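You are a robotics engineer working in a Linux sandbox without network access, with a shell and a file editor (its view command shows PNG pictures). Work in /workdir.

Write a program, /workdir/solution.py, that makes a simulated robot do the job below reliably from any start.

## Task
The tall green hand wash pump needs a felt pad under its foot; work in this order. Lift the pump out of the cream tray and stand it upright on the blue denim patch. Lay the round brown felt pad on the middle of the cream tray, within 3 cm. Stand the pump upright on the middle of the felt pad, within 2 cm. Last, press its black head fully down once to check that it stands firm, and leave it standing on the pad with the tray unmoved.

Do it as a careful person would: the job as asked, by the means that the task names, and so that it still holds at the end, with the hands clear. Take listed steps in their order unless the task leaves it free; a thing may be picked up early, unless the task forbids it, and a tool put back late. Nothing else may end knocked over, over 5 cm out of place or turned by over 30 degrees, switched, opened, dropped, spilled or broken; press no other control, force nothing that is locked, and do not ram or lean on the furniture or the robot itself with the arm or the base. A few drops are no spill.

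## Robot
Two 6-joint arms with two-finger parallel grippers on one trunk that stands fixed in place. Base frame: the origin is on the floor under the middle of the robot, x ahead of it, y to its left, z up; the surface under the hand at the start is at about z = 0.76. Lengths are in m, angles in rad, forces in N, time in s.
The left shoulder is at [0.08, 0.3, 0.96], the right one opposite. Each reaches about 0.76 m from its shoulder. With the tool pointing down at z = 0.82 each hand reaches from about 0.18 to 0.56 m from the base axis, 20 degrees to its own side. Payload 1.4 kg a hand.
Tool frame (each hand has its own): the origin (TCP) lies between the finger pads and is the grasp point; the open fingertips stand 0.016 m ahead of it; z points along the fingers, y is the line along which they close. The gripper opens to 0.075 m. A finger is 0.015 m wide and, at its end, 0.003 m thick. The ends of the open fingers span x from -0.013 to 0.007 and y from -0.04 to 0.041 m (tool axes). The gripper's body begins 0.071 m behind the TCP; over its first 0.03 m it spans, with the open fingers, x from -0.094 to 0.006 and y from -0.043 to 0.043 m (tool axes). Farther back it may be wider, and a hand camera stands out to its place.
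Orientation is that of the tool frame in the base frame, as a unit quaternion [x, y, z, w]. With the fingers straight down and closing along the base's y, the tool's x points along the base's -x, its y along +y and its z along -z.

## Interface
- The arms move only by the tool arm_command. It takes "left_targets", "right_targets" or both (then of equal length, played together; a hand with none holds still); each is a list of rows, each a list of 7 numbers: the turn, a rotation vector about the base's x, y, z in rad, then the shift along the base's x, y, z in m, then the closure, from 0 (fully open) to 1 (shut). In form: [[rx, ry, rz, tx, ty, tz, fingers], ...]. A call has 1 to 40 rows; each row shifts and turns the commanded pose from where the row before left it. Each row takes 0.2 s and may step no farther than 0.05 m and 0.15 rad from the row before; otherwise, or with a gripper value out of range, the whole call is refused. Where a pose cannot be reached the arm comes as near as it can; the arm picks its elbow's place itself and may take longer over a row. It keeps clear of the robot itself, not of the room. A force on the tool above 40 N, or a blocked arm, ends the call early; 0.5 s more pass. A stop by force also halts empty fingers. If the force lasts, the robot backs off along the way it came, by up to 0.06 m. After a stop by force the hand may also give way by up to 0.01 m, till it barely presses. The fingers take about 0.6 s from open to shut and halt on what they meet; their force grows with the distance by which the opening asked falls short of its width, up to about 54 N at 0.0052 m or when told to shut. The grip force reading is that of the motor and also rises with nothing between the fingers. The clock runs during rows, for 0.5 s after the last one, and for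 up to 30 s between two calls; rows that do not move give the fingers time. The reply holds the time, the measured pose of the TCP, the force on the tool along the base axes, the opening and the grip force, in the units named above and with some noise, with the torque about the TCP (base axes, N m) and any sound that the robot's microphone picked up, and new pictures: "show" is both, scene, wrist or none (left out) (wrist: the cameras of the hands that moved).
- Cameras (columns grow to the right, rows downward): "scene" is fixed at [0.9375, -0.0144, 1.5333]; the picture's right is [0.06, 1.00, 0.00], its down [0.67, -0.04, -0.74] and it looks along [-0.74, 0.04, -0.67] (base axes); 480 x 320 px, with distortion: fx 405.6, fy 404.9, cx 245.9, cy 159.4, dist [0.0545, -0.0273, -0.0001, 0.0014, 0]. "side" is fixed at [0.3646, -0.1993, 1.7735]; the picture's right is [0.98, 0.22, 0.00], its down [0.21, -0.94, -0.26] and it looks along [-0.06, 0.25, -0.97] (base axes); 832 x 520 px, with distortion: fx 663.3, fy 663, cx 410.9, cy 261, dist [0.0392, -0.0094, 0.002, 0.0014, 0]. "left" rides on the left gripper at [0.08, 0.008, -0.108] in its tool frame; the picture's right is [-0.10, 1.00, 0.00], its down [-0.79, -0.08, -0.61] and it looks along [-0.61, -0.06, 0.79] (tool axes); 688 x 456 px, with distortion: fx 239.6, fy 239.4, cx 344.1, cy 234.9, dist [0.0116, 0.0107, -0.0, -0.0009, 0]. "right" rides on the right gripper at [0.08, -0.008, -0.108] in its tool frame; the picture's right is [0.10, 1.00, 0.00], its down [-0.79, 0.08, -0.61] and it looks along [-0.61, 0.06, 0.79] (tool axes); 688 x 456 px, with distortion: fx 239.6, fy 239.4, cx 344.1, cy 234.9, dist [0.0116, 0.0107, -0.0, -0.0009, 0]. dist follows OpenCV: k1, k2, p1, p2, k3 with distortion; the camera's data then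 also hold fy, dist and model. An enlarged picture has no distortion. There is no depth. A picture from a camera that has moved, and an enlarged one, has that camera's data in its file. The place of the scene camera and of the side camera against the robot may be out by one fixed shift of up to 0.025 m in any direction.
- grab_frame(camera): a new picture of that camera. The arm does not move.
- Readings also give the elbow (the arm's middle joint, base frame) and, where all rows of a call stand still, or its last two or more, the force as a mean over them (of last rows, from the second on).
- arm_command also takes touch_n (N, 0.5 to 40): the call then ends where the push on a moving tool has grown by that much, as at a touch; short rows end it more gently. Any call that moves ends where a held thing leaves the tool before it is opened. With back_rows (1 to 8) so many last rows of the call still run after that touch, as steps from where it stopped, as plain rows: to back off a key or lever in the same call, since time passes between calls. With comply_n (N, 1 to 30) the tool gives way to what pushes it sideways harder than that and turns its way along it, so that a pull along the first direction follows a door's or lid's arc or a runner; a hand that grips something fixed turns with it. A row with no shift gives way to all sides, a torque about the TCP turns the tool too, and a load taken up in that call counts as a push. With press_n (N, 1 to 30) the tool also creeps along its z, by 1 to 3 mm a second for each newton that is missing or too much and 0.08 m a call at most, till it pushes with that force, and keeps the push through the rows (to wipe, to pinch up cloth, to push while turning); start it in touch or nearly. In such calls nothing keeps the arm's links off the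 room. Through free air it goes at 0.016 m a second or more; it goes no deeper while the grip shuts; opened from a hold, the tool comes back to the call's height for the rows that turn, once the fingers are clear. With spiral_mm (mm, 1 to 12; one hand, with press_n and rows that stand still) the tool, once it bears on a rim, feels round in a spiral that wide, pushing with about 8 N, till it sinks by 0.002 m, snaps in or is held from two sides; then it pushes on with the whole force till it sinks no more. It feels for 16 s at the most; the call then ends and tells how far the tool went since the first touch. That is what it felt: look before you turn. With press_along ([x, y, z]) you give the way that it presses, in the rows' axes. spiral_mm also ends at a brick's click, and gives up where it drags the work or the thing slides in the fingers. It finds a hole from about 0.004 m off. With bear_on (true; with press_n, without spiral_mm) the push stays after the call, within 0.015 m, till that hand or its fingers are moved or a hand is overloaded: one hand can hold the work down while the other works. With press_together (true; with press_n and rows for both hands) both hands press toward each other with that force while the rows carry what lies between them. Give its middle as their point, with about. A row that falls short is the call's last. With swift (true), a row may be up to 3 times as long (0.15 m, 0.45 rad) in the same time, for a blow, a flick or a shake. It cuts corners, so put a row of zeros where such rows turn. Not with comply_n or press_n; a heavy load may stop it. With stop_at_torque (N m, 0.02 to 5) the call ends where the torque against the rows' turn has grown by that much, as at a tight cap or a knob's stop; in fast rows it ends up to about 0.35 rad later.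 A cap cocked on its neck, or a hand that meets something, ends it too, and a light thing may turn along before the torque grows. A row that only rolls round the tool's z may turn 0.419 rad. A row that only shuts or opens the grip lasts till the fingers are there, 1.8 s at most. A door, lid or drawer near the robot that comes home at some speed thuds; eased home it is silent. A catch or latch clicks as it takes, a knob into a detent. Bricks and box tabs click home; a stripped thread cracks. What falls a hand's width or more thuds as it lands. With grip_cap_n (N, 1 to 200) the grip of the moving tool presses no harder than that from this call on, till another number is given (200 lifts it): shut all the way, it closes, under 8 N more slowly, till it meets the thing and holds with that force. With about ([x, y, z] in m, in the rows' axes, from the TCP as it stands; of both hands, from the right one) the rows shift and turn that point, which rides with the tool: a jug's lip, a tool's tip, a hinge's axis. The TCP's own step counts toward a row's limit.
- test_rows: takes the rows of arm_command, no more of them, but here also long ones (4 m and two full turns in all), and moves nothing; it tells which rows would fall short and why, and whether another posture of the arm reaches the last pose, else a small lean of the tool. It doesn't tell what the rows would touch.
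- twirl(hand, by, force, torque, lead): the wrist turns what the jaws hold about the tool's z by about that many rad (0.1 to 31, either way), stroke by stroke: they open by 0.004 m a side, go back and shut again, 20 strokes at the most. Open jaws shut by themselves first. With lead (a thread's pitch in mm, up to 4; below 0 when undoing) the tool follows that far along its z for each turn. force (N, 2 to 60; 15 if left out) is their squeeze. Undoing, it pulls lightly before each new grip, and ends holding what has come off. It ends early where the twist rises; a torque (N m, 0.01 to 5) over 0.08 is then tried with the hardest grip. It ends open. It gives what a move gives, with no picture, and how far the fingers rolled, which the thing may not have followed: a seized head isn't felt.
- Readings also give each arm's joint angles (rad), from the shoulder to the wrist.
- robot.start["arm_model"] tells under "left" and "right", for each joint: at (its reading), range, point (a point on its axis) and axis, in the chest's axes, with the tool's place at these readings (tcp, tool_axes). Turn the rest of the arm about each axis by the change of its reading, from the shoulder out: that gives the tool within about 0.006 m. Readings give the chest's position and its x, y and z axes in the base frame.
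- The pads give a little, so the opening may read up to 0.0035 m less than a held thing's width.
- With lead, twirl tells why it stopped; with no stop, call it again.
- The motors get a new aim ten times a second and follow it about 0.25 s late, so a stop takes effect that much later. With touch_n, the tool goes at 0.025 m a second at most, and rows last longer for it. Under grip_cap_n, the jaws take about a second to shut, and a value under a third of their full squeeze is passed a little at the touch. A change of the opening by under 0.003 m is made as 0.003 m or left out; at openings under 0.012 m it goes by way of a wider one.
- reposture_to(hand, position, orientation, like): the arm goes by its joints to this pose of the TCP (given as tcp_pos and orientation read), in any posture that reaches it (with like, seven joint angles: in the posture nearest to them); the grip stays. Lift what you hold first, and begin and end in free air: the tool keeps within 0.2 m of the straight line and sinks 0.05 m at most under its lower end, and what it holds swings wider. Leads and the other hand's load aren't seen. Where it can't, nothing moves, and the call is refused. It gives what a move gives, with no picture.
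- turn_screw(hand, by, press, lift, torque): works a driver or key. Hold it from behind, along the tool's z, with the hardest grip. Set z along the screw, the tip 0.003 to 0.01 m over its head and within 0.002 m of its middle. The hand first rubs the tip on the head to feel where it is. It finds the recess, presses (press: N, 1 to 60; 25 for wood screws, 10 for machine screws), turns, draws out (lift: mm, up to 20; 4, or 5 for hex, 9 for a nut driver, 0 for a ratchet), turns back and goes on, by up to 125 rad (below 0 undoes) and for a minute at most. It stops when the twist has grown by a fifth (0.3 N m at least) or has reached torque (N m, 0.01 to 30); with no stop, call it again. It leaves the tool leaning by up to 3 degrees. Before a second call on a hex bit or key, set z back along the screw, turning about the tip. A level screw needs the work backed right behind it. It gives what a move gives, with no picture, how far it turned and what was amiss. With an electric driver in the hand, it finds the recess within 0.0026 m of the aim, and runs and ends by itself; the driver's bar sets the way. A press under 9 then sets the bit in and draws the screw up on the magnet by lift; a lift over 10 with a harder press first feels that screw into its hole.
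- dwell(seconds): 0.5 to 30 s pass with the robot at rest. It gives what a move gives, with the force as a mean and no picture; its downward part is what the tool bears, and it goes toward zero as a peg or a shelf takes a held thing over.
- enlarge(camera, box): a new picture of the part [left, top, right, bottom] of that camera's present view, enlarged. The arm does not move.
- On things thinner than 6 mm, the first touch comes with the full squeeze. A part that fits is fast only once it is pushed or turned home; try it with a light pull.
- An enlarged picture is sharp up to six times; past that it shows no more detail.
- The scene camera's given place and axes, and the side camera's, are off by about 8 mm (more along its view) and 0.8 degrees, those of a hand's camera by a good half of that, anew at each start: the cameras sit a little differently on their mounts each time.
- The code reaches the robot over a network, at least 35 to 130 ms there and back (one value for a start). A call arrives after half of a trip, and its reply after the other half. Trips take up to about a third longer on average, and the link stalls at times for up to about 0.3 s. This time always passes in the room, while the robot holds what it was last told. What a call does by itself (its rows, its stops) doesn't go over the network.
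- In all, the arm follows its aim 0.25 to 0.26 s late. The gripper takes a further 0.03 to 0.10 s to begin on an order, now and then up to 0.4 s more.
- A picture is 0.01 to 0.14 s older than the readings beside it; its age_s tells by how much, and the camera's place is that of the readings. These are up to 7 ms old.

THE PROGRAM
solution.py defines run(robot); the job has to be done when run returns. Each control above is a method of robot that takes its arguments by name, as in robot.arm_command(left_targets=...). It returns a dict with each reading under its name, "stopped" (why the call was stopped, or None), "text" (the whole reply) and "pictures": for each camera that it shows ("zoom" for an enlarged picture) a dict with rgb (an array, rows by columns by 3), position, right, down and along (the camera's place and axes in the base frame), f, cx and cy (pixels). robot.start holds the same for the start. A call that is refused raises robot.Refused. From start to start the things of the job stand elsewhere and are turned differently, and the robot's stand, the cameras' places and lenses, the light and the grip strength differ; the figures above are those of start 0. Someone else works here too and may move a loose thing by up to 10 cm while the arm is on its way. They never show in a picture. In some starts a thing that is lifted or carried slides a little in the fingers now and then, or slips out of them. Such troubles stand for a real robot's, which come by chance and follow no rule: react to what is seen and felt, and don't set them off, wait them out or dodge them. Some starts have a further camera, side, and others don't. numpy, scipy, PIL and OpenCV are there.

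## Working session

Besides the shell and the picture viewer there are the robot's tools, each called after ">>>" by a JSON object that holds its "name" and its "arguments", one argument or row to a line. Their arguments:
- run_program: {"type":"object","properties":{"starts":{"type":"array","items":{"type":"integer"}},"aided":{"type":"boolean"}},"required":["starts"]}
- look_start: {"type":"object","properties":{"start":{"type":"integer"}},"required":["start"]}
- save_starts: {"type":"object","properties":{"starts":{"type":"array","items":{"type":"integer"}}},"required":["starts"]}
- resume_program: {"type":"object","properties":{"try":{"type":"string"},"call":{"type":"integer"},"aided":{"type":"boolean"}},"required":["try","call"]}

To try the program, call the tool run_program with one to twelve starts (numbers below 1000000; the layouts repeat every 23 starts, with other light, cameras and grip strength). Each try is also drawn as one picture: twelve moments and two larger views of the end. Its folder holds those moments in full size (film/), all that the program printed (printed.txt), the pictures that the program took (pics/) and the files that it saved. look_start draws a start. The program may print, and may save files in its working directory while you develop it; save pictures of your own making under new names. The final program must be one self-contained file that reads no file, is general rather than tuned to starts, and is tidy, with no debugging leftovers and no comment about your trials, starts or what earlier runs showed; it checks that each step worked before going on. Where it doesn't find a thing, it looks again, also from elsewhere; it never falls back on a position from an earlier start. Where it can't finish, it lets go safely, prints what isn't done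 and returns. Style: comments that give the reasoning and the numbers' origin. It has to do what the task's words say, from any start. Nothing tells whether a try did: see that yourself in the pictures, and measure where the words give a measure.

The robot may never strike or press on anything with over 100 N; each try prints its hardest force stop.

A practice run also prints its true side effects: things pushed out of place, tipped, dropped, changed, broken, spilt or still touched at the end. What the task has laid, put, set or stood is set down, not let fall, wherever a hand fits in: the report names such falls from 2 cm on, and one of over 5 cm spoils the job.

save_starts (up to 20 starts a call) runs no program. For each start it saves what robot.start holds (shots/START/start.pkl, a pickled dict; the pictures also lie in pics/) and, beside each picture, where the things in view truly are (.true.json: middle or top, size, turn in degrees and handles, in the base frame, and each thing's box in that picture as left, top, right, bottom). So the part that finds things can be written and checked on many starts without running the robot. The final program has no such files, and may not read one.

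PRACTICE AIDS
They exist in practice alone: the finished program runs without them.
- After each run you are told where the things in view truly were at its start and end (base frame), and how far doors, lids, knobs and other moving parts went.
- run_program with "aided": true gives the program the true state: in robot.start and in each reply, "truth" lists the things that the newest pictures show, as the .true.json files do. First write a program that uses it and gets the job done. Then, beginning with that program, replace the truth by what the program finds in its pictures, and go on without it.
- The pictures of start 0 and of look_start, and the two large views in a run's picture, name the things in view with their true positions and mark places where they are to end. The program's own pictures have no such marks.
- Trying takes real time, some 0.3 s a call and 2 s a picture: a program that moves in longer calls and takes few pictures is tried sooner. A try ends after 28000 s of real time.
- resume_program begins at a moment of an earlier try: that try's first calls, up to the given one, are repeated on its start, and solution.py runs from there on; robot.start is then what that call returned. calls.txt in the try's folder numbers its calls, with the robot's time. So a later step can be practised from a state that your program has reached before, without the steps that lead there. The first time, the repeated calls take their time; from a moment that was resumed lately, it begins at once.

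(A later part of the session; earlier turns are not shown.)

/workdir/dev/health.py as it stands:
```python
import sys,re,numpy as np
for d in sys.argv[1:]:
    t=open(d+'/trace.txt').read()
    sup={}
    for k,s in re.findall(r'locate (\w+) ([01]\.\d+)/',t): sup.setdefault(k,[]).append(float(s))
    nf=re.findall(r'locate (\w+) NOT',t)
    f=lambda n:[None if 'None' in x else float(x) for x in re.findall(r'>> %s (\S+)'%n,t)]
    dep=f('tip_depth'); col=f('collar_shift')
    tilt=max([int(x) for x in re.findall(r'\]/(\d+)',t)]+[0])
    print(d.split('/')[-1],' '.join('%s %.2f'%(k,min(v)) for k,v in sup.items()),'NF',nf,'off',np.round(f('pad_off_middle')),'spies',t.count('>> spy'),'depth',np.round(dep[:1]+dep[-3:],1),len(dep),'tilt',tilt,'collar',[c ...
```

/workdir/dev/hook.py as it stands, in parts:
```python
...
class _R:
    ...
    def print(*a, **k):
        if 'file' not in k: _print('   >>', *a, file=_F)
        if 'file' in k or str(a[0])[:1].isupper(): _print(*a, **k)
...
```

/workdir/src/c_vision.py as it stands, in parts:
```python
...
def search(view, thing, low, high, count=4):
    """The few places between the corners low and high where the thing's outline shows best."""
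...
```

```bash
cd /workdir; python3 dev/health.py runs/019_*; echo; grep -B22 -A3 "Setback" runs/019_start20/trace.txt | cut -c1-150; echo; awk '/== pump_to_pad/{f=1} f' runs/019_start1001/trace.txt | grep "PIC left\|spy\|locate Pad\|locate Tray" | cut -c1-130 | head -20; for s in 1003 1006; do grep -B3 "Setback" runs/019_start$s/trace.txt | cut -c1-150; done
```

```text
019_start1001 Pump 0.86 Tray 0.85 Pad 1.00 HeldPump 1.00 NF [] off [2. 2.] spies 2 depth [-1.1 11.6 11.7 12.3] 11 tilt 1 collar [-1, -1, -2, -1, -1, -2, -18, -1, -2] SB 0 stops 0 reach 0 snd ['click']
019_start1002 Pump 0.88 Tray 0.78 Pad 1.00 HeldPump 1.00 NF [] off [8. 8.] spies 3 depth [-1.9 11.6 11.6 11.7] 11 tilt 2 collar [-2, -3, -18, -2, -3, -1, -1, -1, -18, -1] SB 1 stops 1 reach 0 snd ['click']
019_start1003 Pump 0.87 Tray 0.79 Pad 0.96 HeldPump 1.00 NF [] off [2. 1.] spies 2 depth [-0.1 11.9 12.8 12.6] 10 tilt 1 collar [-3, -3, -3, -3, -2, -1, -2, -6, -2] SB 1 stops 0 reach 0 snd ['click']
019_start1004 Pump 0.88 Tray 0.81 HeldPump 1.00 Pad 1.00 NF ['Pad'] off [2. 1.] spies 2 depth [-0.2 11.5 11.6 12. ] 9 tilt 1 collar [-1, -1, -2, -1, -2, -2, -2, -1, -2] SB 0 stops 0 reach 0 snd ['click']
019_start1005 Pump 0.86 Tray 0.89 Pad 1.00 HeldPump 1.00 NF [] off [7. 7.] spies 2 depth [-0.7 11.8 11.8 12.3] 9 tilt 2 collar [-2, -2, -2, -2, -2, -2, -3, -2, -3] SB 0 stops 0 reach 0 snd ['click']
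019_start1006 Pump 0.78 Tray 0.84 HeldPump 1.00 Pad 1.00 NF ['Pad', 'Pad'] off [9. 9.] spies 2 depth [-1.  12.6 13.  12.5] 11 tilt 2 collar [-1, -1, -2, -1, -2, -2, -2, -1, -2] SB 1 stops 0 reach 0 snd ['click']
019_start20 Pump 0.83 Tray 0.75 Pad 1.00 HeldPump 1.00 NF [] off [4. 4.] spies 2 depth [-0.6 11.7 12.3 11.7] 10 tilt 1 collar [-2, -3, -2, -2, -3, -2, -3, -2, -3] SB 1 stops 0 reach 0 snd ['click']
019_start21 Pump 0.86 Tray 0.80 Pad 1.00 HeldPump 1.00 NF [] off [11. 11.] spies 2 depth [-1.3 12.  12.  11.5] 11 tilt 1 collar [-2, -2, -2, -2, -2, -2, -2, -1, -2] SB 0 stops 0 reach 0 snd ['click']

== pad_grip
   >> pad_grip [25.  0.]
49 l grip 0.41 w 44.0 0.1 at [325.1 277.7 974.3]
50 l mv [ 110.9   -9.2 -128.5] at [431.3 267.3 843.6] err [-4.7 -1.2 -2.2] [-0.3  0.7  0.2] F [-2.9  0.   0. ] w 44.0
51 l mv [4.7 1.2 2.2] at [438.5 269.5 845.1] err [ 2.5  1.  -0.7] [ 0.4 -0.3 -0.2] F [-1.4  0.1  1.8] w 44.0
52 PIC left foot [ 485. -213.  764.] tilt [0. 0.]/0 pad [422 261 762] tray [485  50] denim [ 482 -218] 
     locate Pad 1.00/32 [444.9 267.5 760. ] tilt [ 0. -0.] moved [ 4.9 -0.6 -0. ] dtcp [0.3 0.1 1.5] [ 0.  -0.2  0. ]
53 l mv [  2.1  -1.7 -52.9] at [438.7 267.2 793.9] err [-2.2 -0.6  0.1] [-0.   0.   0.2] F [-3.4  0.   2.1] w 44.0
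54 PIC left foot [ 485. -213.  764.] tilt [0. 0.]/0 pad [422 261 762] tray [485  50] denim [ 482 -218] 
     locate Pad 1.00/32 [445.8 266.  760. ] tilt [ 0. -0.] moved [ 0.8 -1.5 -0. ] dtcp [0.3 0.1 0.2] [ 0.  -0.1  0. ]
55 l mv [  2.8  -0.9 -12.4] at [442.5 266.6 781.6] err [ 0.8  0.2 -0.2] [-0.   0.3 -0.5] F [-2.3  0.1  2.2] w 44.0
56 l mv [ 0.  0. -2.] at [443.4 266.7 780.7] err [0.9 0.1 1.1] [ 0.1 -0.3  0.1] F [-2.6  0.1  3.6] w 44.0
57 l mv [0. 0. 0.] at [443.3 266.4 780.6] err [-0.1 -0.2 -0. ] [ 0.  -0.  -0.1] F [ 0.2 -0.6  4.1] w 44.0
58 l mv [0. 0. 0.] at [443.2 266.3 780.5] err [-0.1 -0.1 -0.1] [ 0.  0. -0.] F [-1.2  0.3  4.4] w 44.0
59 l mv [0. 0. 0.] at [443.3 266.2 780.6] err [ 0.1 -0.1  0.1] [-0.  -0.   0.1] F [-2.8  1.2  3.1] w 44.0
60 l mv [0. 0. 1.] at [443.3 266.2 780.8] err [-0.  -0.  -0.9] [ 0.1 -0.  -0.1] F [0.5 1.4 0.5] w 44.0
61 l mv [0. 0. 1.] at [443.3 266.3 780.7] err [ 0.   0.1 -1. ] [-0.  0. -0.] F [ 1.4  0.7 -1.5] w 44.0
62 l mv [0. 0. 1.] at [443.  266.3 780.8] err [-0.4 -0.  -0.9] [ 0.   0.1 -0. ] F [ 1.5  1.2 -1.5] w 44.0
63 l mv [0. 0. 1.] at [441.2 266.4 780.8] err [-1.8  0.1 -1. ] [ 0.   0.5 -0. ] F [ 2.4  0.4 -2.1] w 44.0
64 l mv [0. 0. 1.] at [439.1 266.4 780.7] err [-2.1 -0.  -1. ] [ 0.   0.4 -0. ] F [ 1.4  0.3 -2.5] w 44.0
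65 l mv [0. 0. 1.] at [438.  266.3 781.1] err [-1.1 -0.1 -0.6] [ 0.   0.2 -0. ] F [-0.2  0.5 -1.4] w 44.0
66 l grip 1.00 w 0.0 0.1 at [438.9 265.8 784.8]
   >> Setback: the pad isn't in the fingers.
== free_hands
== free_left
67 l mv [ 0.  0. 60.] at [440.9 265.2 843.1] err [ 1.9 -0.6 -1.7] [ 0.1  0.1 -0.1] F [-0.1  0.  -2.2] w 0.0

96 PIC left foot [481.2  -9.2 815. ] tilt [ 1. -1.]/0 pad [487  51 766] tray [485  50] denim [ 482 -218] 
     locate Pad 1.00/32 [495.1  60.  763.9] tilt [ 0. -0.] moved [ 0.6 -0.4 -0.1] dtcp [ 0.1 -0.   0.2] [-0. -0. -0.]
     locate Tray 0.85/81 [493.   58.5 760.3] tilt [-0. -0.] moved [-0.  -0.1  0.1] dtcp [-0.1 -0.1 -0. ] [-0.  0. -0.]
117 PIC left foot [481.2  50.2 768. ] tilt [1. 1.]/1 pad [489  52 765] tray [485  50] denim [ 482 -218] 
   >> spy [489.8  59.1 767.9]
124 PIC left foot [481.8  50.  768. ] tilt [-1.  0.]/0 pad [489  52 766] tray [485  50] denim [ 482 -218] 
131 PIC left foot [481.8  50.  768. ] tilt [-1.  0.]/0 pad [489  52 766] tray [485  50] denim [ 482 -218] 
134 PIC left foot [481.8  50.  768. ] tilt [-1.  0.]/0 pad [489  52 766] tray [485  50] denim [ 482 -218] 
137 PIC left foot [481.8  50.  768. ] tilt [-1.  0.]/0 pad [489  52 766] tray [485  50] denim [ 482 -218] 
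141 PIC left foot [481.8  50.  768. ] tilt [-1.  0.]/0 head 0.0022 pad [489  52 766] tray [485  50] denim [ 482 -218] 
143 PIC left foot [481.8  50.  768. ] tilt [-1.  0.]/0 head 0.0034 pad [489  52 766] tray [485  50] denim [ 482 -218] 
145 PIC left foot [480.8  50.  767. ] tilt [-1.  0.]/1 head 0.0052 pad [489  52 766] tray [485  50] denim [ 482 -218] 
147 PIC left foot [480.8  50.  767. ] tilt [-1.  0.]/0 head 0.0074 pad [489  52 766] tray [485  50] denim [ 482 -218] 
149 PIC left foot [481.  50. 767.] tilt [0. 0.]/0 head 0.0085 pad [489  52 766] tray [485  50] denim [ 482 -218] 
151 PIC left foot [481.   49.8 767. ] tilt [ 0. -1.]/0 head 0.0101 pad [489  52 766] tray [485  50] denim [ 482 -218] 
153 PIC left foot [481.   49.8 767. ] tilt [ 0. -1.]/0 head 0.0113 pad [489  52 766] tray [485  50] denim [ 482 -218] 
155 PIC left foot [481.  49. 767.] tilt [0. 0.]/0 head 0.0127 pad [489  52 766] tray [485  50] denim [ 482 -218] 
157 PIC left foot [481.  49. 767.] tilt [0. 0.]/0 head 0.013 pad [489  52 766] tray [485  50] denim [ 482 -218] 
159 PIC left foot [482.   49.8 767. ] tilt [ 0. -1.]/0 head 0.013 pad [490  51 766] tray [485  50] denim [ 482 -218] 
161 PIC left foot [482.2  48.8 768. ] tilt [ 1. -1.]/1 head 0.013 pad [490  51 766] tray [485  50] denim [ 482 -218] 
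53 l mv [-1.6  0.4 -2.3] at [461.4 221.6 793.3] err [-0.6  0.2 -0.4] [0.  0.5 0. ] F [ 1.9 -0.6  0.1] w 44.1
54 PIC left foot [ 482.2 -221.8  764. ] tilt [1. 1.]/1 pad [525 249 762] tray [485  50] denim [ 482 -218] 
     locate Pad 0.96/25 [529.2 250.9 760. ] tilt [ 0. -0.] moved [63.7 31.6  0. ] dtcp [-0.5  0.  -0.5] [0.  0.1 0. ]
   >> Setback: the pad isn't where it was.
52 l mv [  4.3  -1.4 -54. ] at [379.6 289.7 793.1] err [-1.1 -0.3 -0.7] [-0.1  0.1 -0.5] F [-1.1  0.2  2. ] w 44.0
53 PIC left foot [ 439.5 -220.5  764. ] tilt [-1. -1.]/2 pad [436 202 762] tray [435  50] denim [ 432 -218] 
     locate Pad 1.00/23 [441.1 204.5 760. ] tilt [ 0. -0.] moved [ 56.4 -85.4  -0. ] dtcp [-0.2 -0.1  0.1] [-0.1  0.  -0.2]
   >> Setback: the pad isn't where it was.
```

```bash
cd /workdir; for r in 019_start1001 019_start1002 018_start10 019_start1003; do grep -B2 "collar_shift -\(1[0-9]\|[5-9]\)\." runs/$r/trace.txt | grep -v "^--" | cut -c1-110; done; python3 - <<'E'
import re,glob
for d in sorted(glob.glob('/workdir/runs/01[6-9]_*')):
    L=open(d+'/trace.txt').read().split('\n')
    for i,l in enumerate(L):
        if re.search(r' l grip 1.00',l) and float(l.split()[-1].strip(']'))<800:
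            z=lambda l: float(re.search(r'at \[.*?([\d.]+) ?\]',l).group(1))
            k=i-1
            while 'mv [0. 0. 1.]' in L[k]: k-=1
            print(d[-12:],'steps',i-1-k,'rise %.1f after shut %.1f'%(z(L[i-1])-z(L[k]),z(l)-z(L[k])),re.search(r'w \S+',l).group())
E
```

```text
94 r mv [ -5.3 205.9   3.5] at [482.7  -8.1 919. ] err [-0.6  0.1  2.7] [ 0.4 -0.3  0. ] F [-3.5 -2.8 -2.9] w 
95 PIC right foot [481.2  -9.2 815. ] tilt [ 1. -1.]/0 pad [487  51 766] tray [485  50] denim [ 482 -218] 
   >> collar_shift -17.50000000000002
41 r mv [ 0.   0.  47.6] at [426.3  -0.4 915.9] err [1.7 0.2 0.3] [-0.1 -0.  -0.4] F [ 0.8  0.5 -5. ] w 45.9
42 PIC right foot [438.    1.2 810. ] tilt [0. 1.]/0 pad [360 152 762] tray [435   0] denim [ 432 -268] 
   >> collar_shift -17.50000000000002
128 r mv [-2.2 60.4  2.4] at [414.2   1.3 917.3] err [1.  1.9 2.3] [ 0.2 -0.3  0.1] F [-2.6 -3.4 -2.6] w 45.9
129 PIC right foot [428.8   4.  813. ] tilt [-1.  0.]/0 pad [428   0 766] tray [435   0] denim [ 432 -268] 
   >> collar_shift -18.00000000000002
24 r mv [  -7.8 -265.5    0.5] at [ 520.8 -160.8  922.8] err [-1.1 -0.6  2.9] [ 0.  -0.   0.4] F [ 4.6  2.2 -2
25 PIC right foot [ 523.8 -156.7  810. ] tilt [-1. -2.]/2 pad [566 308 762] tray [535 100] denim [ 532 -168] 
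   >> collar_shift -8.000000000000014
101 r mv [  1.7  -0.1 -24. ] at [525.5 106.9 891.3] err [-0.  1.  2.] [-0.1  0.1  0.2] F [ 0.   0.8 -0.9] w 45
102 PIC right foot [531.2 106.  782. ] tilt [1. 0.]/1 pad [533 105 766] tray [535 100] denim [ 532 -168] 
   >> collar_shift -6.000000000000012
104 r mv [ 0.5 62.2  1.5] at [483.5  45.7 916.3] err [0.3 0.5 0.6] [ 0.3 -0.4  0. ] F [-3.3 -3.5 -2.3] w 45.3
105 PIC right foot [484.  50. 808.] tilt [0. 0.]/0 pad [485  50 766] tray [485  50] denim [ 482 -218] 
   >> collar_shift -5.5000000000000115
/016_start11 steps 0 rise 0.0 after shut 0.0 w 26.5
s/016_start2 steps 1 rise 0.2 after shut 0.2 w 26.2
/016_start22 steps 0 rise 0.0 after shut -0.2 w 25.2
s/016_start3 steps 1 rise 0.7 after shut 0.6 w 27.0
s/016_start6 steps 1 rise 0.4 after shut 0.3 w 26.2Traceback (most recent call last):
  File "<stdin>", line 5, in <module>
ValueError: could not convert string to float: ''
```

```bash
cd /workdir && wc -l src/*.py && cat build.sh && cat src/a_core.py src/b_arm.py
```

```text
  118 src/a_core.py
  185 src/b_arm.py
  377 src/c_vision.py
  453 src/d_job.py
 1133 total
#!/bin/bash
cd /workdir
python3 - "$@" <<'P'
import sys
parts=[open(f'src/{f}.py').read().rstrip('\n') for f in ('a_core','b_arm','c_vision','d_job')]
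s='\n\n\n'.join(parts)+'\n'
if 'final' not in sys.argv: s+=open('dev/hook.py').read()
open('solution.py','w').write(s);compile(s,'solution.py','exec');print(s.count('\n'),'lines')
P
"""Put the felt pad under the hand wash pump, then try the pump on it.

The right hand moves the pump; the left hand lays the pad and presses the head.

The arms read some degrees off and the fixed cameras up to 0.025 m, while the
pump has to stand within about a centimetre of the pad's middle.  So the work
is steered by the hands' own cameras.  Outlines of the things are fitted to
each picture, which gives their places and, since they rest level on the table,
the errors of the arm's joints as well.  The arms are also soft and their force
reading is mostly friction, so a touch is told from the tool's not following,
and forces are set by leading the joints by load over stiffness.

Lengths are in m, angles in rad, forces in N; the things' sizes are measured ones.
"""

import copy

import cv2
import numpy as np
from scipy.linalg import block_diag
from scipy.spatial.transform import Rotation

UP = np.array([0.0, 0.0, 1.0])
TABLE = 0.76
WORK_AREA = np.array([0.29, -0.42]), np.array([0.70, 0.48])     # the part of the table that the hands reach
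OVERHEAD = TABLE + 0.225     # a TCP this high has fingers and camera above the standing pump


class Setback(Exception):
    """A step has gone wrong; with the hands free again it can be tried anew."""


class Undone(Setback):
    """What the step before achieved no longer holds, so the job goes back to that one."""


# Colour cues: weights on log(R, G, B), only ever compared across an edge, which
# cancels exposure and colour cast.  Then the step that counts as a full edge
# (about half of what the thing shows against wood) and how much the edge counts.
GREEN = np.array([-1.0, 1.5, -0.5, 0.15, 1.0])
PALE = np.array([-1.0, 0.0, 1.0, 0.10, 1.0])
CREAM = np.array([-0.4, 0.0, 1.0, 0.10, 1.0])
BRIGHT = np.array([0.33, 0.33, 0.33, 0.12, 1.0])
ABOVE_BLACK = np.array([0.33, 0.33, 0.33, 0.6, 1.0])
DARK = np.array([-0.33, -0.33, -0.33, 0.25, 1.0])
FAINT = np.array([1, 1, 1, 1, 0.3])     # factor for an edge that doesn't show from everywhere


def unit(v):
    return v / (np.linalg.norm(v, axis=-1, keepdims=True) + 1e-12)


def turn(rotvec):
    return cv2.Rodrigues(np.asarray(rotvec, float))[0]


def turn_between(start, end):
    return Rotation.from_matrix(end @ start.T).as_rotvec()


def heading(angle):
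    """Level unit vector(s) at this angle from the base's x."""
    return np.stack([np.cos(angle), np.sin(angle), np.zeros_like(angle)], -1)


def tool_axes(yaw, lean):
    """Fingers down, then leant toward the heading yaw; the jaws stay level."""
    return turn([0, 0, yaw]) @ turn([0, np.pi - lean, 0])


class Chain:
    """An arm's kinematics, from the model that the robot gives at the start."""

    JOINTS = [0, 1, 3, 4, 5, 6]     # of the seven readings, the third never moves

    def __init__(self, start, side):
        model, chest = start["arm_model"][side], np.array(start["chest position"])
        self.at = np.array(model["at"])[self.JOINTS]
        self.points = np.array(model["point"])[self.JOINTS] + chest
        self.axes = unit(np.array(model["axis"])[self.JOINTS])
        self.limits = np.array(model["range"])[self.JOINTS]
        self.tcp = np.array(model["tcp"]) + chest
        self.tool = Rotation.from_matrix(np.array(model["tool_axes"]).T).as_matrix()

    def forward(self, joints):
        """TCP, tool axes and the Jacobian (shift rows, then turn rows)."""
        frame, origin, axes, points = np.eye(3), np.zeros(3), [], []
        for axis, point, angle in zip(self.axes, self.points, joints - self.at):
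            axes.append(frame @ axis)
            points.append(frame @ point + origin)
            frame = frame @ turn(axis * angle)
            origin = points[-1] - frame @ point
        tcp = frame @ self.tcp + origin
        jacobian = np.vstack([np.cross(axes, tcp - np.array(points)).T, np.array(axes).T])
        return tcp, frame @ self.tool, jacobian

    def inverse(self, pos, axes, joints):
        """Joint angles near the given ones that reach the pose."""
        for _ in range(40):
            tcp, tool, jacobian = self.forward(joints)
            miss = np.r_[pos - tcp, turn_between(tool, axes)]
            if np.abs(miss).max() < 1e-6:
                break
            step = np.linalg.solve(jacobian.T @ jacobian + 1e-5 * np.eye(6), jacobian.T @ miss)
            joints = joints + step * min(1.0, 0.3 / np.abs(step).max())
        return joints

    def spare(self, joints):
        """How far (rad) the arm is from its nearest joint limit or an end of the elbow's use."""
        straight, folded = 0.6, 2.9     # past these the arm is at full stretch or meets itself
        return min((joints - self.limits[:, 0]).min(), (self.limits[:, 1] - joints).min(),
                   joints[2] - straight, folded - joints[2])

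    def shifted(self, joints, pos, axes, change):
        """Where a pose reached at these joint angles goes when they change."""
        pos0, axes0, _ = self.forward(joints)
        pos1, axes1, _ = self.forward(joints + change)
        return pos + pos1 - pos0, axes1 @ axes0.T @ axes
class Arm:
    """One arm: what it reads, how that differs from the truth, and how to place it exactly."""

    WIDEST = 0.075
    # Motor torque (N m) per radian that a joint lags its command, from the force and joint readings.
    STIFFNESS = np.array([80, 80, 80, 10, 10, 10])
    # Friction holds each joint at least this far (rad) behind its command.
    PLAY = np.array([0.003, 0.007, 0.007, 0.006, 0.004, 0.004])
    # The tool truly lies 2 to 6 degrees from its reading, mostly owing to the wrist joints.
    UNCALIBRATED = np.diag(np.radians([1, 1, 1, 3, 3, 3]) ** 2)

    def __init__(self, robot, side):
        self.robot, self.side, self.chain = robot, side, Chain(robot.start, side)
        self.closure = 0.0
        self.load = 0.0                     # upward force (N) that the tool is told to exert
        self.play = np.zeros(6)             # +1 or -1: the way each joint last moved
        self.mount_error = np.zeros(3)      # true less given place of the camera, in the tool's axes
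        self.take_readings(robot.start)
        self.offset = np.zeros(6)           # true less read joint angles
        self.doubt, self.calibrated_at = self.UNCALIBRATED, self.joints

    def take_readings(self, reply):
        self.joints = np.array(reply[self.side + "_joint angles"])[Chain.JOINTS]
        self.read = (np.array(reply[self.side + "_tcp_pos"]),
                     Rotation.from_quat(reply[self.side + "_orientation"]).as_matrix())
        self.width = reply[self.side + "_width"]

    @property
    def pose(self):
        return self.chain.shifted(self.joints, *self.read, self.offset)

    @property
    def pos(self):
        return self.pose[0]

    def doubt_at(self, joints):
        """Covariance of the offsets; they drift by about half a degree per radian of travel."""
        travel = min(np.abs(joints - self.calibrated_at).max(), 1.0)
        return self.doubt + np.eye(6) * (0.001 ** 2 + (0.01 * travel) ** 2)

    def adopt(self, view):
        self.offset, self.doubt, self.calibrated_at = view.offset, view.doubt, view.joints

    def view(self):
        return View(self, self.robot.grab_frame(camera=self.side)["pictures"][self.side])

    def bearing(self, point):
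        """Heading from the shoulder to a point: along it the arm reaches farthest."""
        x, y, _ = point - self.chain.points[0]
        return np.arctan2(y, x)

    def spare(self, pos, axes):
        """Room (rad) that the joints have left at a pose; negative if it is out of reach."""
        joints = self.chain.inverse(pos, axes, self.joints + self.offset)
        reached = np.linalg.norm(self.chain.forward(joints)[0] - pos) < 0.001
        return self.chain.spare(joints - self.offset) if reached else -1.0

    def send(self, steps, **options):
        """Play rows; False if they fell short of a pose that is out of reach."""
        rows = [[*map(float, step), float(self.closure)] for step in steps]
        try:
            reply = self.robot.arm_command(**{self.side + "_targets": rows}, **options)
        except self.robot.Refused as refusal:
            raise Setback(f"the {self.side} arm refused a move: {refusal}") from refusal
        self.take_readings(reply)
        if reply["stopped"]:
            self.load = 0.0     # a stop sets the command back to where the tool is
            raise Setback(f"the {self.side} arm was stopped: {reply['stopped']}")
        return not any("out of reach" in key for key in reply)

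    def open_to(self, width):
        self.closure = 1 - width / self.WIDEST
        self.send(np.zeros((2, 6)))

    def shut(self, force):
        self.closure = 1.0
        self.send(np.zeros((4, 6)), grip_cap_n=force)

    def lead(self, joints):
        """How far (rad) the command has to be ahead of these joint angles to hold them."""
        return self.chain.forward(joints)[2][2] * self.load / self.STIFFNESS + self.PLAY * self.play

    def give(self):
        """Shift (m) and turn (rad) of the tool for each newton that pushes it up."""
        jacobian = self.chain.forward(self.joints)[2]
        return jacobian @ (jacobian[2] / self.STIFFNESS)

    def hardest_push(self):
        """The most (N) that it can push down here: with the tool 0.4 rad off its command it counts as blocked."""
        return 0.36 / np.linalg.norm(self.give()[3:])

    def rows_to(self, pos, axes, pace, load):
        """Rows for one straight, eased move to a true pose, at most pace metres each.

        Rows shift the command, not the tool, so whatever else the command
        leads by is kept, and repeating a move removes what error is left.
        """
        true = self.joints + self.offset
        (now, now_axes), (model, model_axes, _) = self.pose, self.chain.forward(true)
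        change = self.chain.inverse(pos + model - now, axes @ now_axes.T @ model_axes, true) - true
        start, start_axes = self.chain.shifted(self.joints, *self.read, self.lead(self.joints))
        # A joint that reverses must first cross its play.
        arriving = np.linalg.lstsq(self.chain.forward(true + change)[2],
                                   np.r_[pos - now, turn_between(now_axes, axes)], rcond=None)[0]
        self.play = np.where(np.abs(change) > 0.0015, np.sign(arriving), self.play)
        self.load = load
        end, end_axes = self.chain.shifted(self.joints, *self.read, change + self.lead(self.joints + change))
        swing, shift = turn_between(start_axes, end_axes), end - start
        count = min(38, 1 + int(1.5 * max(np.linalg.norm(shift), np.linalg.norm(swing) / 3.5) / pace))
        time = np.linspace(0, 1, count + 1)
        shares = np.r_[np.diff(time * time * (3 - 2 * time)), 0]
        return np.outer(shares, np.r_[swing, shift])

    def move(self, pos, axes, pace=0.035, load=None):
        """One move; if it runs into something, the arm goes back to where it came from."""
        start, start_load = self.pose, self.load
        try:
            return self.send(self.rows_to(pos, axes, pace, start_load if load is None else load))
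        except Setback as stop:
            if "held thing" not in str(stop):
                self.send(self.rows_to(*start, pace, start_load))
            raise

    def go(self, pos, axes, within=0.008, pace=0.035, load=None):
        """Move to a true pose and correct until the tool is within this distance of it."""
        start = self.pose
        for corrections in range(6):
            in_reach = self.move(pos, axes, pace, load)
            now, now_axes = self.pose
            miss = np.linalg.norm(pos - now)
            if not in_reach or (miss < within and np.linalg.norm(turn_between(now_axes, axes)) < 0.01 + 3 * within):
                break
            if corrections and miss > 0.016:    # friction leaves 0.013 at the most
                self.move(*start, pace)
                raise Setback(f"something is in the {self.side} hand's way")

    def travel(self, pos, axes, pump, within=0.008):
        """Go to a pose, by way of overhead if the pump's place is near the straight way.

        Otherwise the hand stays low, clear of whatever overhangs the table.
        """
        now, now_axes = self.pose
        near = np.linalg.norm((np.linspace(now, pos, 10) - pump)[:, :2], axis=1).min() < 0.2
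        if near and np.linalg.norm((pos - now)[:2]) > 0.04:
            if now[2] < OVERHEAD - 0.02:
                self.move(np.r_[now[:2], OVERHEAD], now_axes)
            if pos[2] < OVERHEAD - 0.02:
                self.move(np.r_[pos[:2], OVERHEAD], axes)
        self.go(pos, axes, within)

    def touch_down(self, pos, axes, force, below=0.015):
        """Sink onto what is at pos, or up to this far below it, and rest this force (N) on it.

        False if nothing is there.  The force reading is mostly friction at
        these loads, so the touch shows as a step that the tool doesn't follow.
        From there on only the load is raised, as further steps would bend the
        wrist and shove the thing underneath.  A tool that sinks under the
        load was merely held up by friction.
        """
        step, load, push, sinking = 0.002, self.load, 0.0, True
        self.move(pos + 3 * step * UP, axes, 0.01)
        while sinking or push < force:
            height = self.pos[2]
            if height < pos[2] - below:
                self.load = load
                return False
            if sinking:
                if push == 0:
                    place, axes = self.pose
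                push, self.load = 0.0, load
                self.move(np.r_[place[:2], height - step], axes)
            else:
                push = min(force, 2 * push + step / self.give()[2])
                self.move(*self.pose, load=load - push)
            sinking = height - self.pos[2] > step / 2
        return True

    def lift_off(self, height, load=0.0):
        """Take the push off, then go straight up until the tool has truly risen by this much."""
        goal = self.pos[2] + height
        self.move(*self.pose, load=load)
        for _ in range(8):
            pos, axes = self.pose
            if pos[2] < goal:
                self.move(pos + max(goal - pos[2], 0.001) * UP, axes, 0.01)
```

```bash
cd /workdir && cat src/c_vision.py
```

```text
class View:
    """A hand camera's picture, with the camera placed as well as is known."""

    def __init__(self, arm, picture):
        self.arm, self.joints, self.read, self.width = arm, arm.joints, arm.read, arm.width
        self.rgb = cv2.GaussianBlur(np.asarray(picture["rgb"], np.float32), (0, 0), 0.7) + 12
        self.log = np.log(self.rgb)
        self.focal = np.array([picture["f"], picture.get("fy", picture["f"])])
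        self.centre = np.array([picture["cx"], picture["cy"]])
        self.dist = np.array(picture.get("dist", np.zeros(5)), float)
        camera = Rotation.from_matrix(np.c_[picture["right"], picture["down"], picture["along"]])
        pos, axes = self.read
        self.mount = (np.array(picture["position"]) - pos) @ axes, axes.T @ camera.as_matrix()
        self.place(arm.offset)
        self.free = np.ones(self.rgb.shape[:2], np.float32)
        for part in Fingers.cover(self.width):
            corners = self.project(self.tcp + part @ self.tool.T)
            cv2.fillConvexPoly(self.free, cv2.convexHull(corners.clip(-9e3, 9e3).astype(np.int32)), 0)

    def place(self, offset):
        self.offset = offset
        self.tcp, self.tool = self.arm.chain.shifted(self.joints, *self.read, offset)
        self.eye = self.tcp + self.tool @ (self.mount[0] + self.arm.mount_error)
        self.axes = self.tool @ self.mount[1]

    def project(self, points):
        seen = (points - self.eye) @ self.axes
        x, y = np.moveaxis(seen[..., :2] / np.maximum(seen[..., 2:], 1e-3), -1, 0)
        k1, k2, p1, p2, k3 = self.dist
        r2 = np.minimum(x * x + y * y, 4)       # 4 is past the picture's corners
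        gain = 1 + r2 * (k1 + r2 * (k2 + r2 * k3))
        return self.centre + self.focal * np.stack(
            [x * gain + 2 * p1 * x * y + p2 * (r2 + 2 * x * x),
             y * gain + 2 * p2 * x * y + p1 * (r2 + 2 * y * y)], -1)

    @staticmethod
    def sample(image, pixels):
        """Bilinear values at any array of pixels; zero outside the picture."""
        flat = pixels.reshape(-1, 2).astype(np.float32)
        grid = np.resize(flat, (len(flat) // 1024 + 1, 1024, 2))    # remap wants a 2-D grid
        values = cv2.remap(image, grid, None, cv2.INTER_LINEAR)
        return values.reshape(-1, *image.shape[2:])[:len(flat)].reshape(pixels.shape[:-1] + image.shape[2:])

    def shows(self, pixels):
        """Whether pixels are in the picture and not behind the camera's own gripper."""
        return self.sample(self.free, pixels) > 0.999

    def hue(self, points):
        """log(G/R) and log(B/G) at points in the room, less the table's; zero where they are hidden.

        Most of the table is bare wood, so its median takes out the colour cast.
        """
        table, pixels = self.project(table_grid(*WORK_AREA, 0.01) + TABLE * UP), self.project(points)
        wood = np.median(np.diff(self.sample(self.log, table))[self.shows(table)], 0)
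        return (np.diff(self.sample(self.log, pixels)) - wood) * self.shows(pixels)[..., None]

    def denim_at(self, points):
        # Against wood, denim has at least 0.36 more blue to green, and the cream tray at most 0.23.
        return self.hue(points)[..., 1] > 0.3

    def edges(self, pixels, normals, cues, reach):
        """Look along outward normals for where the cue drops: offsets (px) and weights."""
        steps = np.arange(-reach - 3, reach + 3.1, 0.5)
        line = pixels[:, None] + steps[:, None] * normals[:, None]
        beside = normals[:, None, ::-1] * [-1.5, 1.5]
        colour = sum(self.sample(self.rgb, line + k * beside) for k in (-1, 0, 1)) / 3 + 1e-3
        # Blur mixes pixel values, so the drop is taken on those, not on their
        # logarithm, which would shift the edge toward its darker side.
        inside = np.roll(colour, 5, 1)
        drop = ((np.roll(colour, 2, 1) - np.roll(colour, -2, 1)) / inside * cues[:, None, :3]).sum(2)
        step = (np.log(inside / np.roll(colour, -5, 1)) * cues[:, None, :3]).sum(2) / cues[:, 3:4]
        peak = (drop >= np.roll(drop, 1, 1)) & (drop > np.roll(drop, -1, 1)) & (np.abs(steps) <= reach)
        strength = np.minimum(step, 2 * drop / cues[:, 3:4]).clip(0, 3) * peak
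        best = (strength * np.exp(-(steps / reach) ** 2)).argmax(1).clip(1, len(steps) - 2)
        row = np.arange(len(best))
        before, top, after = (drop[row, best + k] for k in (-1, 0, 1))
        offsets = steps[best] + 0.25 * (before - after) / np.minimum(before - 2 * top + after, -1e-9)
        return offsets.clip(-reach, reach), ((strength[row, best] - 0.3) / 0.7).clip(0, 1)


class Thing:
    """A rigid thing of known shape.  pos is the middle of its underside."""

    RESTING = (0.05, 0.05, 0.0005, 0.002, 0.002, 0.2)   # slack (m, rad) of a thing on a level top

    def __init__(self, pos, axes=np.eye(3), slack=RESTING):
        self.pos, self.axes, self.slack = np.array(pos, float), axes, np.array(slack)
        self.support = 0.0      # share of the visible outline that lay on edges at the last fit
        self.points = 0         # and how many outline points that is

    def seen(self, view):
        return self.support >= self.ENOUGH[0] and self.points >= self.ENOUGH[1]

    def pieces(self, eye):
        """Curves of the outline as (points, outward directions, cue), all in the thing's axes."""
        raise NotImplementedError

    def outline(self, view):
        """Outline points in the room, their pixels, outward normals there and cues."""
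        pieces = self.pieces((view.eye - self.pos) @ self.axes)
        points, along, outward = (np.vstack(part) @ self.axes.T for part in zip(*(
            (curve, unit(np.gradient(curve, axis=0)), np.broadcast_to(out, curve.shape))
            for curve, out, _ in pieces)))
        points += self.pos
        pixels = view.project(points)
        normals = unit(view.project(points + 1e-4 * along) - pixels)[:, ::-1] * [-1, 1]
        normals *= np.sign(((view.project(points + 1e-4 * outward) - pixels) * normals).sum(1))[:, None]
        return points, pixels, normals, np.vstack([np.tile(cue, (len(curve), 1)) for curve, _, cue in pieces])

    def visible(self, view, pixels):
        return view.shows(pixels)


class Fingers(Thing):
    """The camera's own fingers, in the tool's axes."""

    # Corners (x, distance outside the gripping face, z) of the two edges that the camera sees.
    BACK = np.array([[0.006, 0.0036, 0.0133], [0.006, 0.0078, -0.0103], [0.006, 0.0227, -0.0457]])
    FACE = np.array([[-0.0042, 0.0, 0.0153], [-0.0134, 0.0, 0.0056], [-0.0522, 0.0, -0.0507]])

    def __init__(self, view):
        super().__init__(view.tcp, view.tool, (0.004, 0.004, 0.004, 0.007, 0.007, 0.007))
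        self.width = view.width

    def pieces(self, eye):
        return [((np.linspace(a, b, 12)[1:-1] + [0, self.width / 2, 0]) * [1, side, 1], [0, side * out, 0], DARK)
                for side in (1, -1) for edge, out in ((self.BACK, 1), (self.FACE, -1))
                for a, b in zip(edge, edge[1:])]

    def visible(self, view, pixels):
        return np.ones(len(pixels), bool)

    @classmethod
    def skin(cls, width):
        """Points along the fingers' edges and round the camera: what could touch a neighbour."""
        finger = np.vstack([np.linspace(a, b, 6) for edge in (cls.BACK, cls.FACE) for a, b in zip(edge, edge[1:])])
        finger += [0, width / 2, 0]
        camera = [[x, y, z] for x in (0.06, 0.1) for y in (-0.025, 0.025) for z in (-0.09, -0.125)]
        return np.vstack([finger, finger * [1, -1, 1], camera])

    @classmethod
    def cover(cls, width):
        """Point sets whose hulls hide the room: each finger with a 2 mm margin, and the body."""
        finger = np.vstack([cls.BACK + [0, 0.002, 0.005], cls.FACE - [0, 0.002, 0],
                            [[0.006, -0.002, 0.018], [0.006, 0.029, -0.055], [-0.07, -0.002, -0.075]]])
        finger += [0, width / 2, 0]
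        body = [[0.006, y, z] for z in (-0.058, -0.14) for y in (-0.05, 0.05)]
        return finger, finger * [1, -1, 1], np.array(body)


class Pump(Thing):
    """Green bottle with a cone at the top, then black collar, stem and head."""

    RADIUS, SHOULDER, NECK_RADIUS, NECK, COLLAR, TOP = 0.0235, 0.1275, 0.0135, 0.139, 0.152, 0.182
    BLUR = 0.004        # its colour ends one pixel, or this many rad, inside its outline
    MARGIN, ENOUGH = 0.008, (0.68, 25)

    def pieces(self, eye):
        toward, distance = np.arctan2(eye[1], eye[0]), np.hypot(eye[0], eye[1])
        slope = (self.NECK_RADIUS - self.RADIUS) / (self.NECK - self.SHOULDER)
        body, pieces = self.RADIUS - self.BLUR * distance, []
        for low, high, widening, count in ((0.002, self.SHOULDER, 0, 26), (self.SHOULDER, self.NECK, slope, 6)):
            height = np.linspace(low, high, count)[1:-1, None]
            radius = body + widening * (height - self.SHOULDER)
            # Sight lines graze a cone this far round from the side facing the eye.
            graze = (body + widening * (eye[2] - self.SHOULDER)) / distance
            if -0.35 < graze < 0.9:     # farther round, the collar hides the place
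                for out in heading(toward + np.arccos(graze) * np.array([1, -1])):
                    pieces.append((radius * out + height * UP, out, GREEN))
        near = heading(toward + np.linspace(-1.1, 1.1, 12))
        pieces.append((body * near, -UP, GREEN))
        pieces.append((self.NECK_RADIUS * near[2:-2] + self.NECK * UP, UP, ABOVE_BLACK))
        return pieces

    def collar_shift(self, view):
        """How far up its axis the collar's top shows from where it should; None if it doesn't show.

        For the holding hand's camera, which sees the black collar from below
        against the bright room, on both sides of the stem.
        """
        eye = (view.eye - self.pos) @ self.axes
        rim = self.NECK_RADIUS * heading(np.arctan2(eye[1], eye[0]) + np.array([-0.9, -0.7, -0.5, 0.5, 0.7, 0.9]))
        shifts = np.arange(0.008, -0.03, -0.0005)
        points = self.pos + (rim[:, None] + (self.COLLAR + shifts[:, None]) * UP) @ self.axes.T
        bright = view.sample(view.log, view.project(points)).mean((0, 2))
        drop = bright[:-6] - bright[6:]
        edges = np.flatnonzero((drop[1:-1] > 0.7) & (drop[1:-1] >= drop[:-2]) & (drop[1:-1] > drop[2:]))
        return shifts[edges[0] + 4] if len(edges) else None


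class HeldPump(Pump):
    """The pump as the other hand's camera sees it: only the part below the holding fingers."""

    ENOUGH = 0.7, 22
    STANDING = (0.03, 0.03, 0.0005, 0.02, 0.02, 0.02)   # slack: the hand may tilt it by a degree or two

    def pieces(self, eye):
        return [(curve[curve[:, 2] < 0.085], out, cue) for curve, out, cue in super().pieces(eye) if curve[0, 2] < 0.02]


class Tray(Thing):
    """Open box with rounded corners; its long sides run along its own y."""

    HALF, CORNER, RIM, WALL, FLOOR = np.array([0.0704, 0.12]), 0.016, 0.034, 0.003, 0.004
    MARGIN, ENOUGH = 0.004, (0.65, 30)

    def pieces(self, eye):
        pieces = []
        for k, out in enumerate(heading(np.arange(4) * np.pi / 2)):
            depth, length = self.HALF[k % 2], self.HALF[1 - k % 2] - self.CORNER
            side = depth * out + np.linspace(-length, length, 20)[:, None] * np.cross(UP, out)
            rim = side + self.RIM * UP
            # The whole tray is paler than wood, and its rim brighter than the wall that shows below it.
            if eye @ out > depth + 0.01:
                pieces += [(rim, out, CREAM), (side + self.FLOOR * UP, out, PALE * FAINT)]
            else:
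                pieces += [(rim, out, PALE), (rim - self.WALL * (out + UP / 2), -out, BRIGHT * FAINT)]
        return pieces

    def inside(self, points):
        """How far points are within the walls, seen from above; negative outside."""
        beyond = np.abs((points - self.pos) @ self.axes)[..., :2] - self.HALF
        return -np.linalg.norm(np.maximum(beyond, 0), axis=-1) - np.minimum(beyond.max(-1), 0)

    def visible(self, view, pixels):
        # Where the outline is green or nearly black, the pump or the other hand is in front.
        shown = view.shows(pixels)
        if not shown.any():
            return shown
        colour = view.sample(view.log, pixels)
        colour = colour - np.median(colour[shown], 0)
        return shown & (colour @ GREEN[:3] < 0.18) & (colour @ DARK[:3] < 0.9)


class Pad(Thing):
    """Flat brown disc."""

    RADIUS, HEIGHT = 0.014, 0.004
    MARGIN, ENOUGH = 0.004, (0.85, 22)

    def pieces(self, eye):
        # The outline is the lower edge on the near side and the upper edge on the far side.
        near = heading(np.arctan2(eye[1], eye[0]) + np.linspace(-1.45, 1.45, 16))
        return [(self.RADIUS * near, near, DARK), (self.HEIGHT * UP - self.RADIUS * near, -near, DARK)]

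    def seen(self, view):
        # Many dark spots have such an outline, but the felt has nearly the wood's
        # hue (within 0.1 of the figures below) and is 0.6 or more darker than all round it.
        circle, top = heading(np.arange(12) * np.pi / 6), self.pos + self.HEIGHT * UP
        felt, around = top + 0.006 * circle, view.project(top + 0.023 * circle)
        brown = np.abs(np.median(view.hue(felt), 0) - [-0.1, 0.1]).max() < 0.2
        lighter = view.sample(view.log, around).mean(1) - np.median(view.sample(view.log, view.project(felt))) > 0.25
        near = np.linalg.norm(self.pos - view.eye) < 0.45       # farther off it is under 15 px wide
        return super().seen(view) and near and brown and (lighter | ~view.shows(around)).mean() > 0.7


def fit(view, things, calibrate=False, reaches=(10, 7, 5, 3, 2, 2)):
    """Move the things' outlines onto the picture's edges, within their slack.

    With calibrate, the arm's joint offsets move too: things known to rest
    level on the table tell the camera's true tilt and height.
    """
    arm, origins = view.arm, [(thing.pos, thing.axes) for thing in things]
    base = arm.offset if calibrate else view.offset
    prior = block_diag(np.linalg.inv(arm.doubt_at(view.joints)) if calibrate else 1e12 * np.eye(6),
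                       *(np.diag(thing.slack ** -2.0) for thing in things))
    change, found = np.zeros(len(prior)), [None] * len(things)
    change[:6] = view.offset - base
    for reach in reaches:
        for search in (True, False, False):
            jacobian = arm.chain.forward(view.joints + view.offset)[2]
            normal, pull = prior.copy(), -prior @ change
            for i, thing in enumerate(things):
                points, pixels, normals, cues = thing.outline(view)
                if search or len(points) != len(found[i][0]):
                    offsets, weights = view.edges(pixels, normals, cues, reach)
                    edges = pixels + offsets[:, None] * normals
                    shown = thing.visible(view, pixels) * cues[:, 4]
                    found[i] = edges, weights * shown * thing.visible(view, edges), shown
                edges, weights, shown = found[i]
                miss = ((edges - pixels) * normals).sum(1)
                slope = np.stack([((view.project(points + 1e-4 * e) - pixels) * normals).sum(1)
                                  for e in np.eye(3)], 1) / 1e-4
                rows = np.zeros((len(points), len(prior)))
                rows[:, :6] = -np.c_[slope, np.cross(points - view.tcp, slope)] @ jacobian
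                rows[:, 6 * i + 6:6 * i + 12] = np.c_[slope, np.cross(points - thing.pos, slope)]
                # Cauchy weights drop edges that belong to something else.
                trust = weights / (1 + (miss / (0.3 * reach)) ** 2)
                normal += rows.T @ (rows * trust[:, None])
                pull += rows.T @ (trust * miss)
                thing.points = shown[(weights > 0) & (np.abs(miss) < 1.2)].sum()
                thing.support = thing.points / max(shown.sum(), 1)
            change += np.linalg.solve(normal, pull)
            view.place(base + change[:6])
            for thing, (pos, axes), moved in zip(things, origins, change[6:].reshape(-1, 6)):
                thing.pos, thing.axes = pos + moved[:3], turn(moved[3:]) @ axes
    view.doubt = np.linalg.inv(normal)[:6, :6]
    return change @ prior @ change / 2


def mount_error(view):
    """How far the camera really sits from its given place on the hand, by where its own fingers show."""
    fingers = Fingers(view)
    fit(view, [fingers], reaches=(16, 12, 8, 5, 3, 2, 2))
    return (view.tcp - fingers.pos) @ view.tool


def table_grid(low, high, step):
    xs, ys = (np.arange(a, b + 1e-6, step) for a, b in zip(low, high))
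    return np.stack(np.meshgrid(xs, ys, [0.0], indexing="ij"), -1)[:, :, 0]


def search(view, thing, low, high, count=4):
    """The few places between the corners low and high where the thing's outline shows best."""
    shifts = table_grid([-0.018] * 2, [0.018] * 2, 0.004).reshape(-1, 3)
    probe, scored = copy.copy(thing), []
    for tile in table_grid(np.add(low, 0.02), np.add(high, 0.019), 0.04).reshape(-1, 3):
        probe.pos = tile + thing.pos[2] * UP
        points, pixels, normals, cues = (part[::2] for part in probe.outline(view))
        if view.shows(pixels).mean() < 0.3:
            continue
        pixels = view.project(points + shifts[:, None])
        margin = thing.MARGIN * view.focal[0] / np.linalg.norm(probe.pos - view.eye) * normals
        inside, outside = pixels - margin, pixels + margin
        step = ((view.sample(view.log, inside) - view.sample(view.log, outside)) * cues[:, :3]).sum(2)
        score = (step / cues[:, 3] / 2).clip(-1, 1) * view.shows(inside) * view.shows(outside)
        score = score @ cues[:, 4] / cues[:, 4].sum()
        scored.append((score.max(), probe.pos + shifts[score > score.max() - 0.02].mean(0)))
    places = []
    for score, pos in sorted(scored, key=lambda item: -item[0]):
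        if score > 0.2 and all(np.linalg.norm(pos - other) > 0.01 for other in places):
            places.append(pos)
    return places[:count]


def locate(view, thing, low, high, known=(), calibrate=True):
    """The thing where it fits the picture best, together with those known in it; None if nowhere."""
    offset, best = view.offset, None
    for pos in [thing.pos] + search(view, thing, low, high):
        view.place(offset)
        trial = [copy.copy(other) for other in (*known, thing)]
        trial[-1].pos = pos
        strain = fit(view, trial, calibrate)
        score = sum(other.points for other in trial) - strain
        if all(other.seen(view) for other in trial) and (best is None or score > best[0]):
            best = score, trial, view.offset, view.doubt
    if best is None:
        view.place(offset)
        return False
    _, trial, offset, view.doubt = best
    view.place(offset)
    for original, fitted in zip((*known, thing), trial):
        vars(original).update(vars(fitted))
    return True


def find_denim(view):
    """Middle of the patch's upper face; None if it doesn't show."""
    step, thickness = 0.003, 0.004
    grid = table_grid(*WORK_AREA, step) + (TABLE + thickness) * UP
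    mask = cv2.morphologyEx(view.denim_at(grid).astype(np.uint8), cv2.MORPH_OPEN, np.ones((3, 3), np.uint8))
    best = None
    for outline in cv2.findContours(mask, cv2.RETR_EXTERNAL, cv2.CHAIN_APPROX_NONE)[0]:
        # The enclosing rectangle bridges what the pump or a hand hides.
        (column, row), sides, _ = cv2.minAreaRect(outline)
        short, long = np.sort(sides) * step
        area = cv2.contourArea(outline)
        if 0.07 < short < 0.17 and 0.10 < long < 0.22 and (best is None or area > best[0]):
            best = area, grid[0, 0] + [row * step, column * step, 0]


def clutter(view, around, radius):
    """Points near a place on the table where something other than wood shows."""
    grid = table_grid(around[:2] - radius, around[:2] + radius, 0.006) + TABLE * UP
    odd = np.abs(view.hue(grid)).max(-1) > 0.45     # grain and shadow change the wood's hue by up to 0.25
    return grid[cv2.morphologyEx(odd.astype(np.uint8), cv2.MORPH_OPEN, np.ones((3, 3), np.uint8)) > 0]
```

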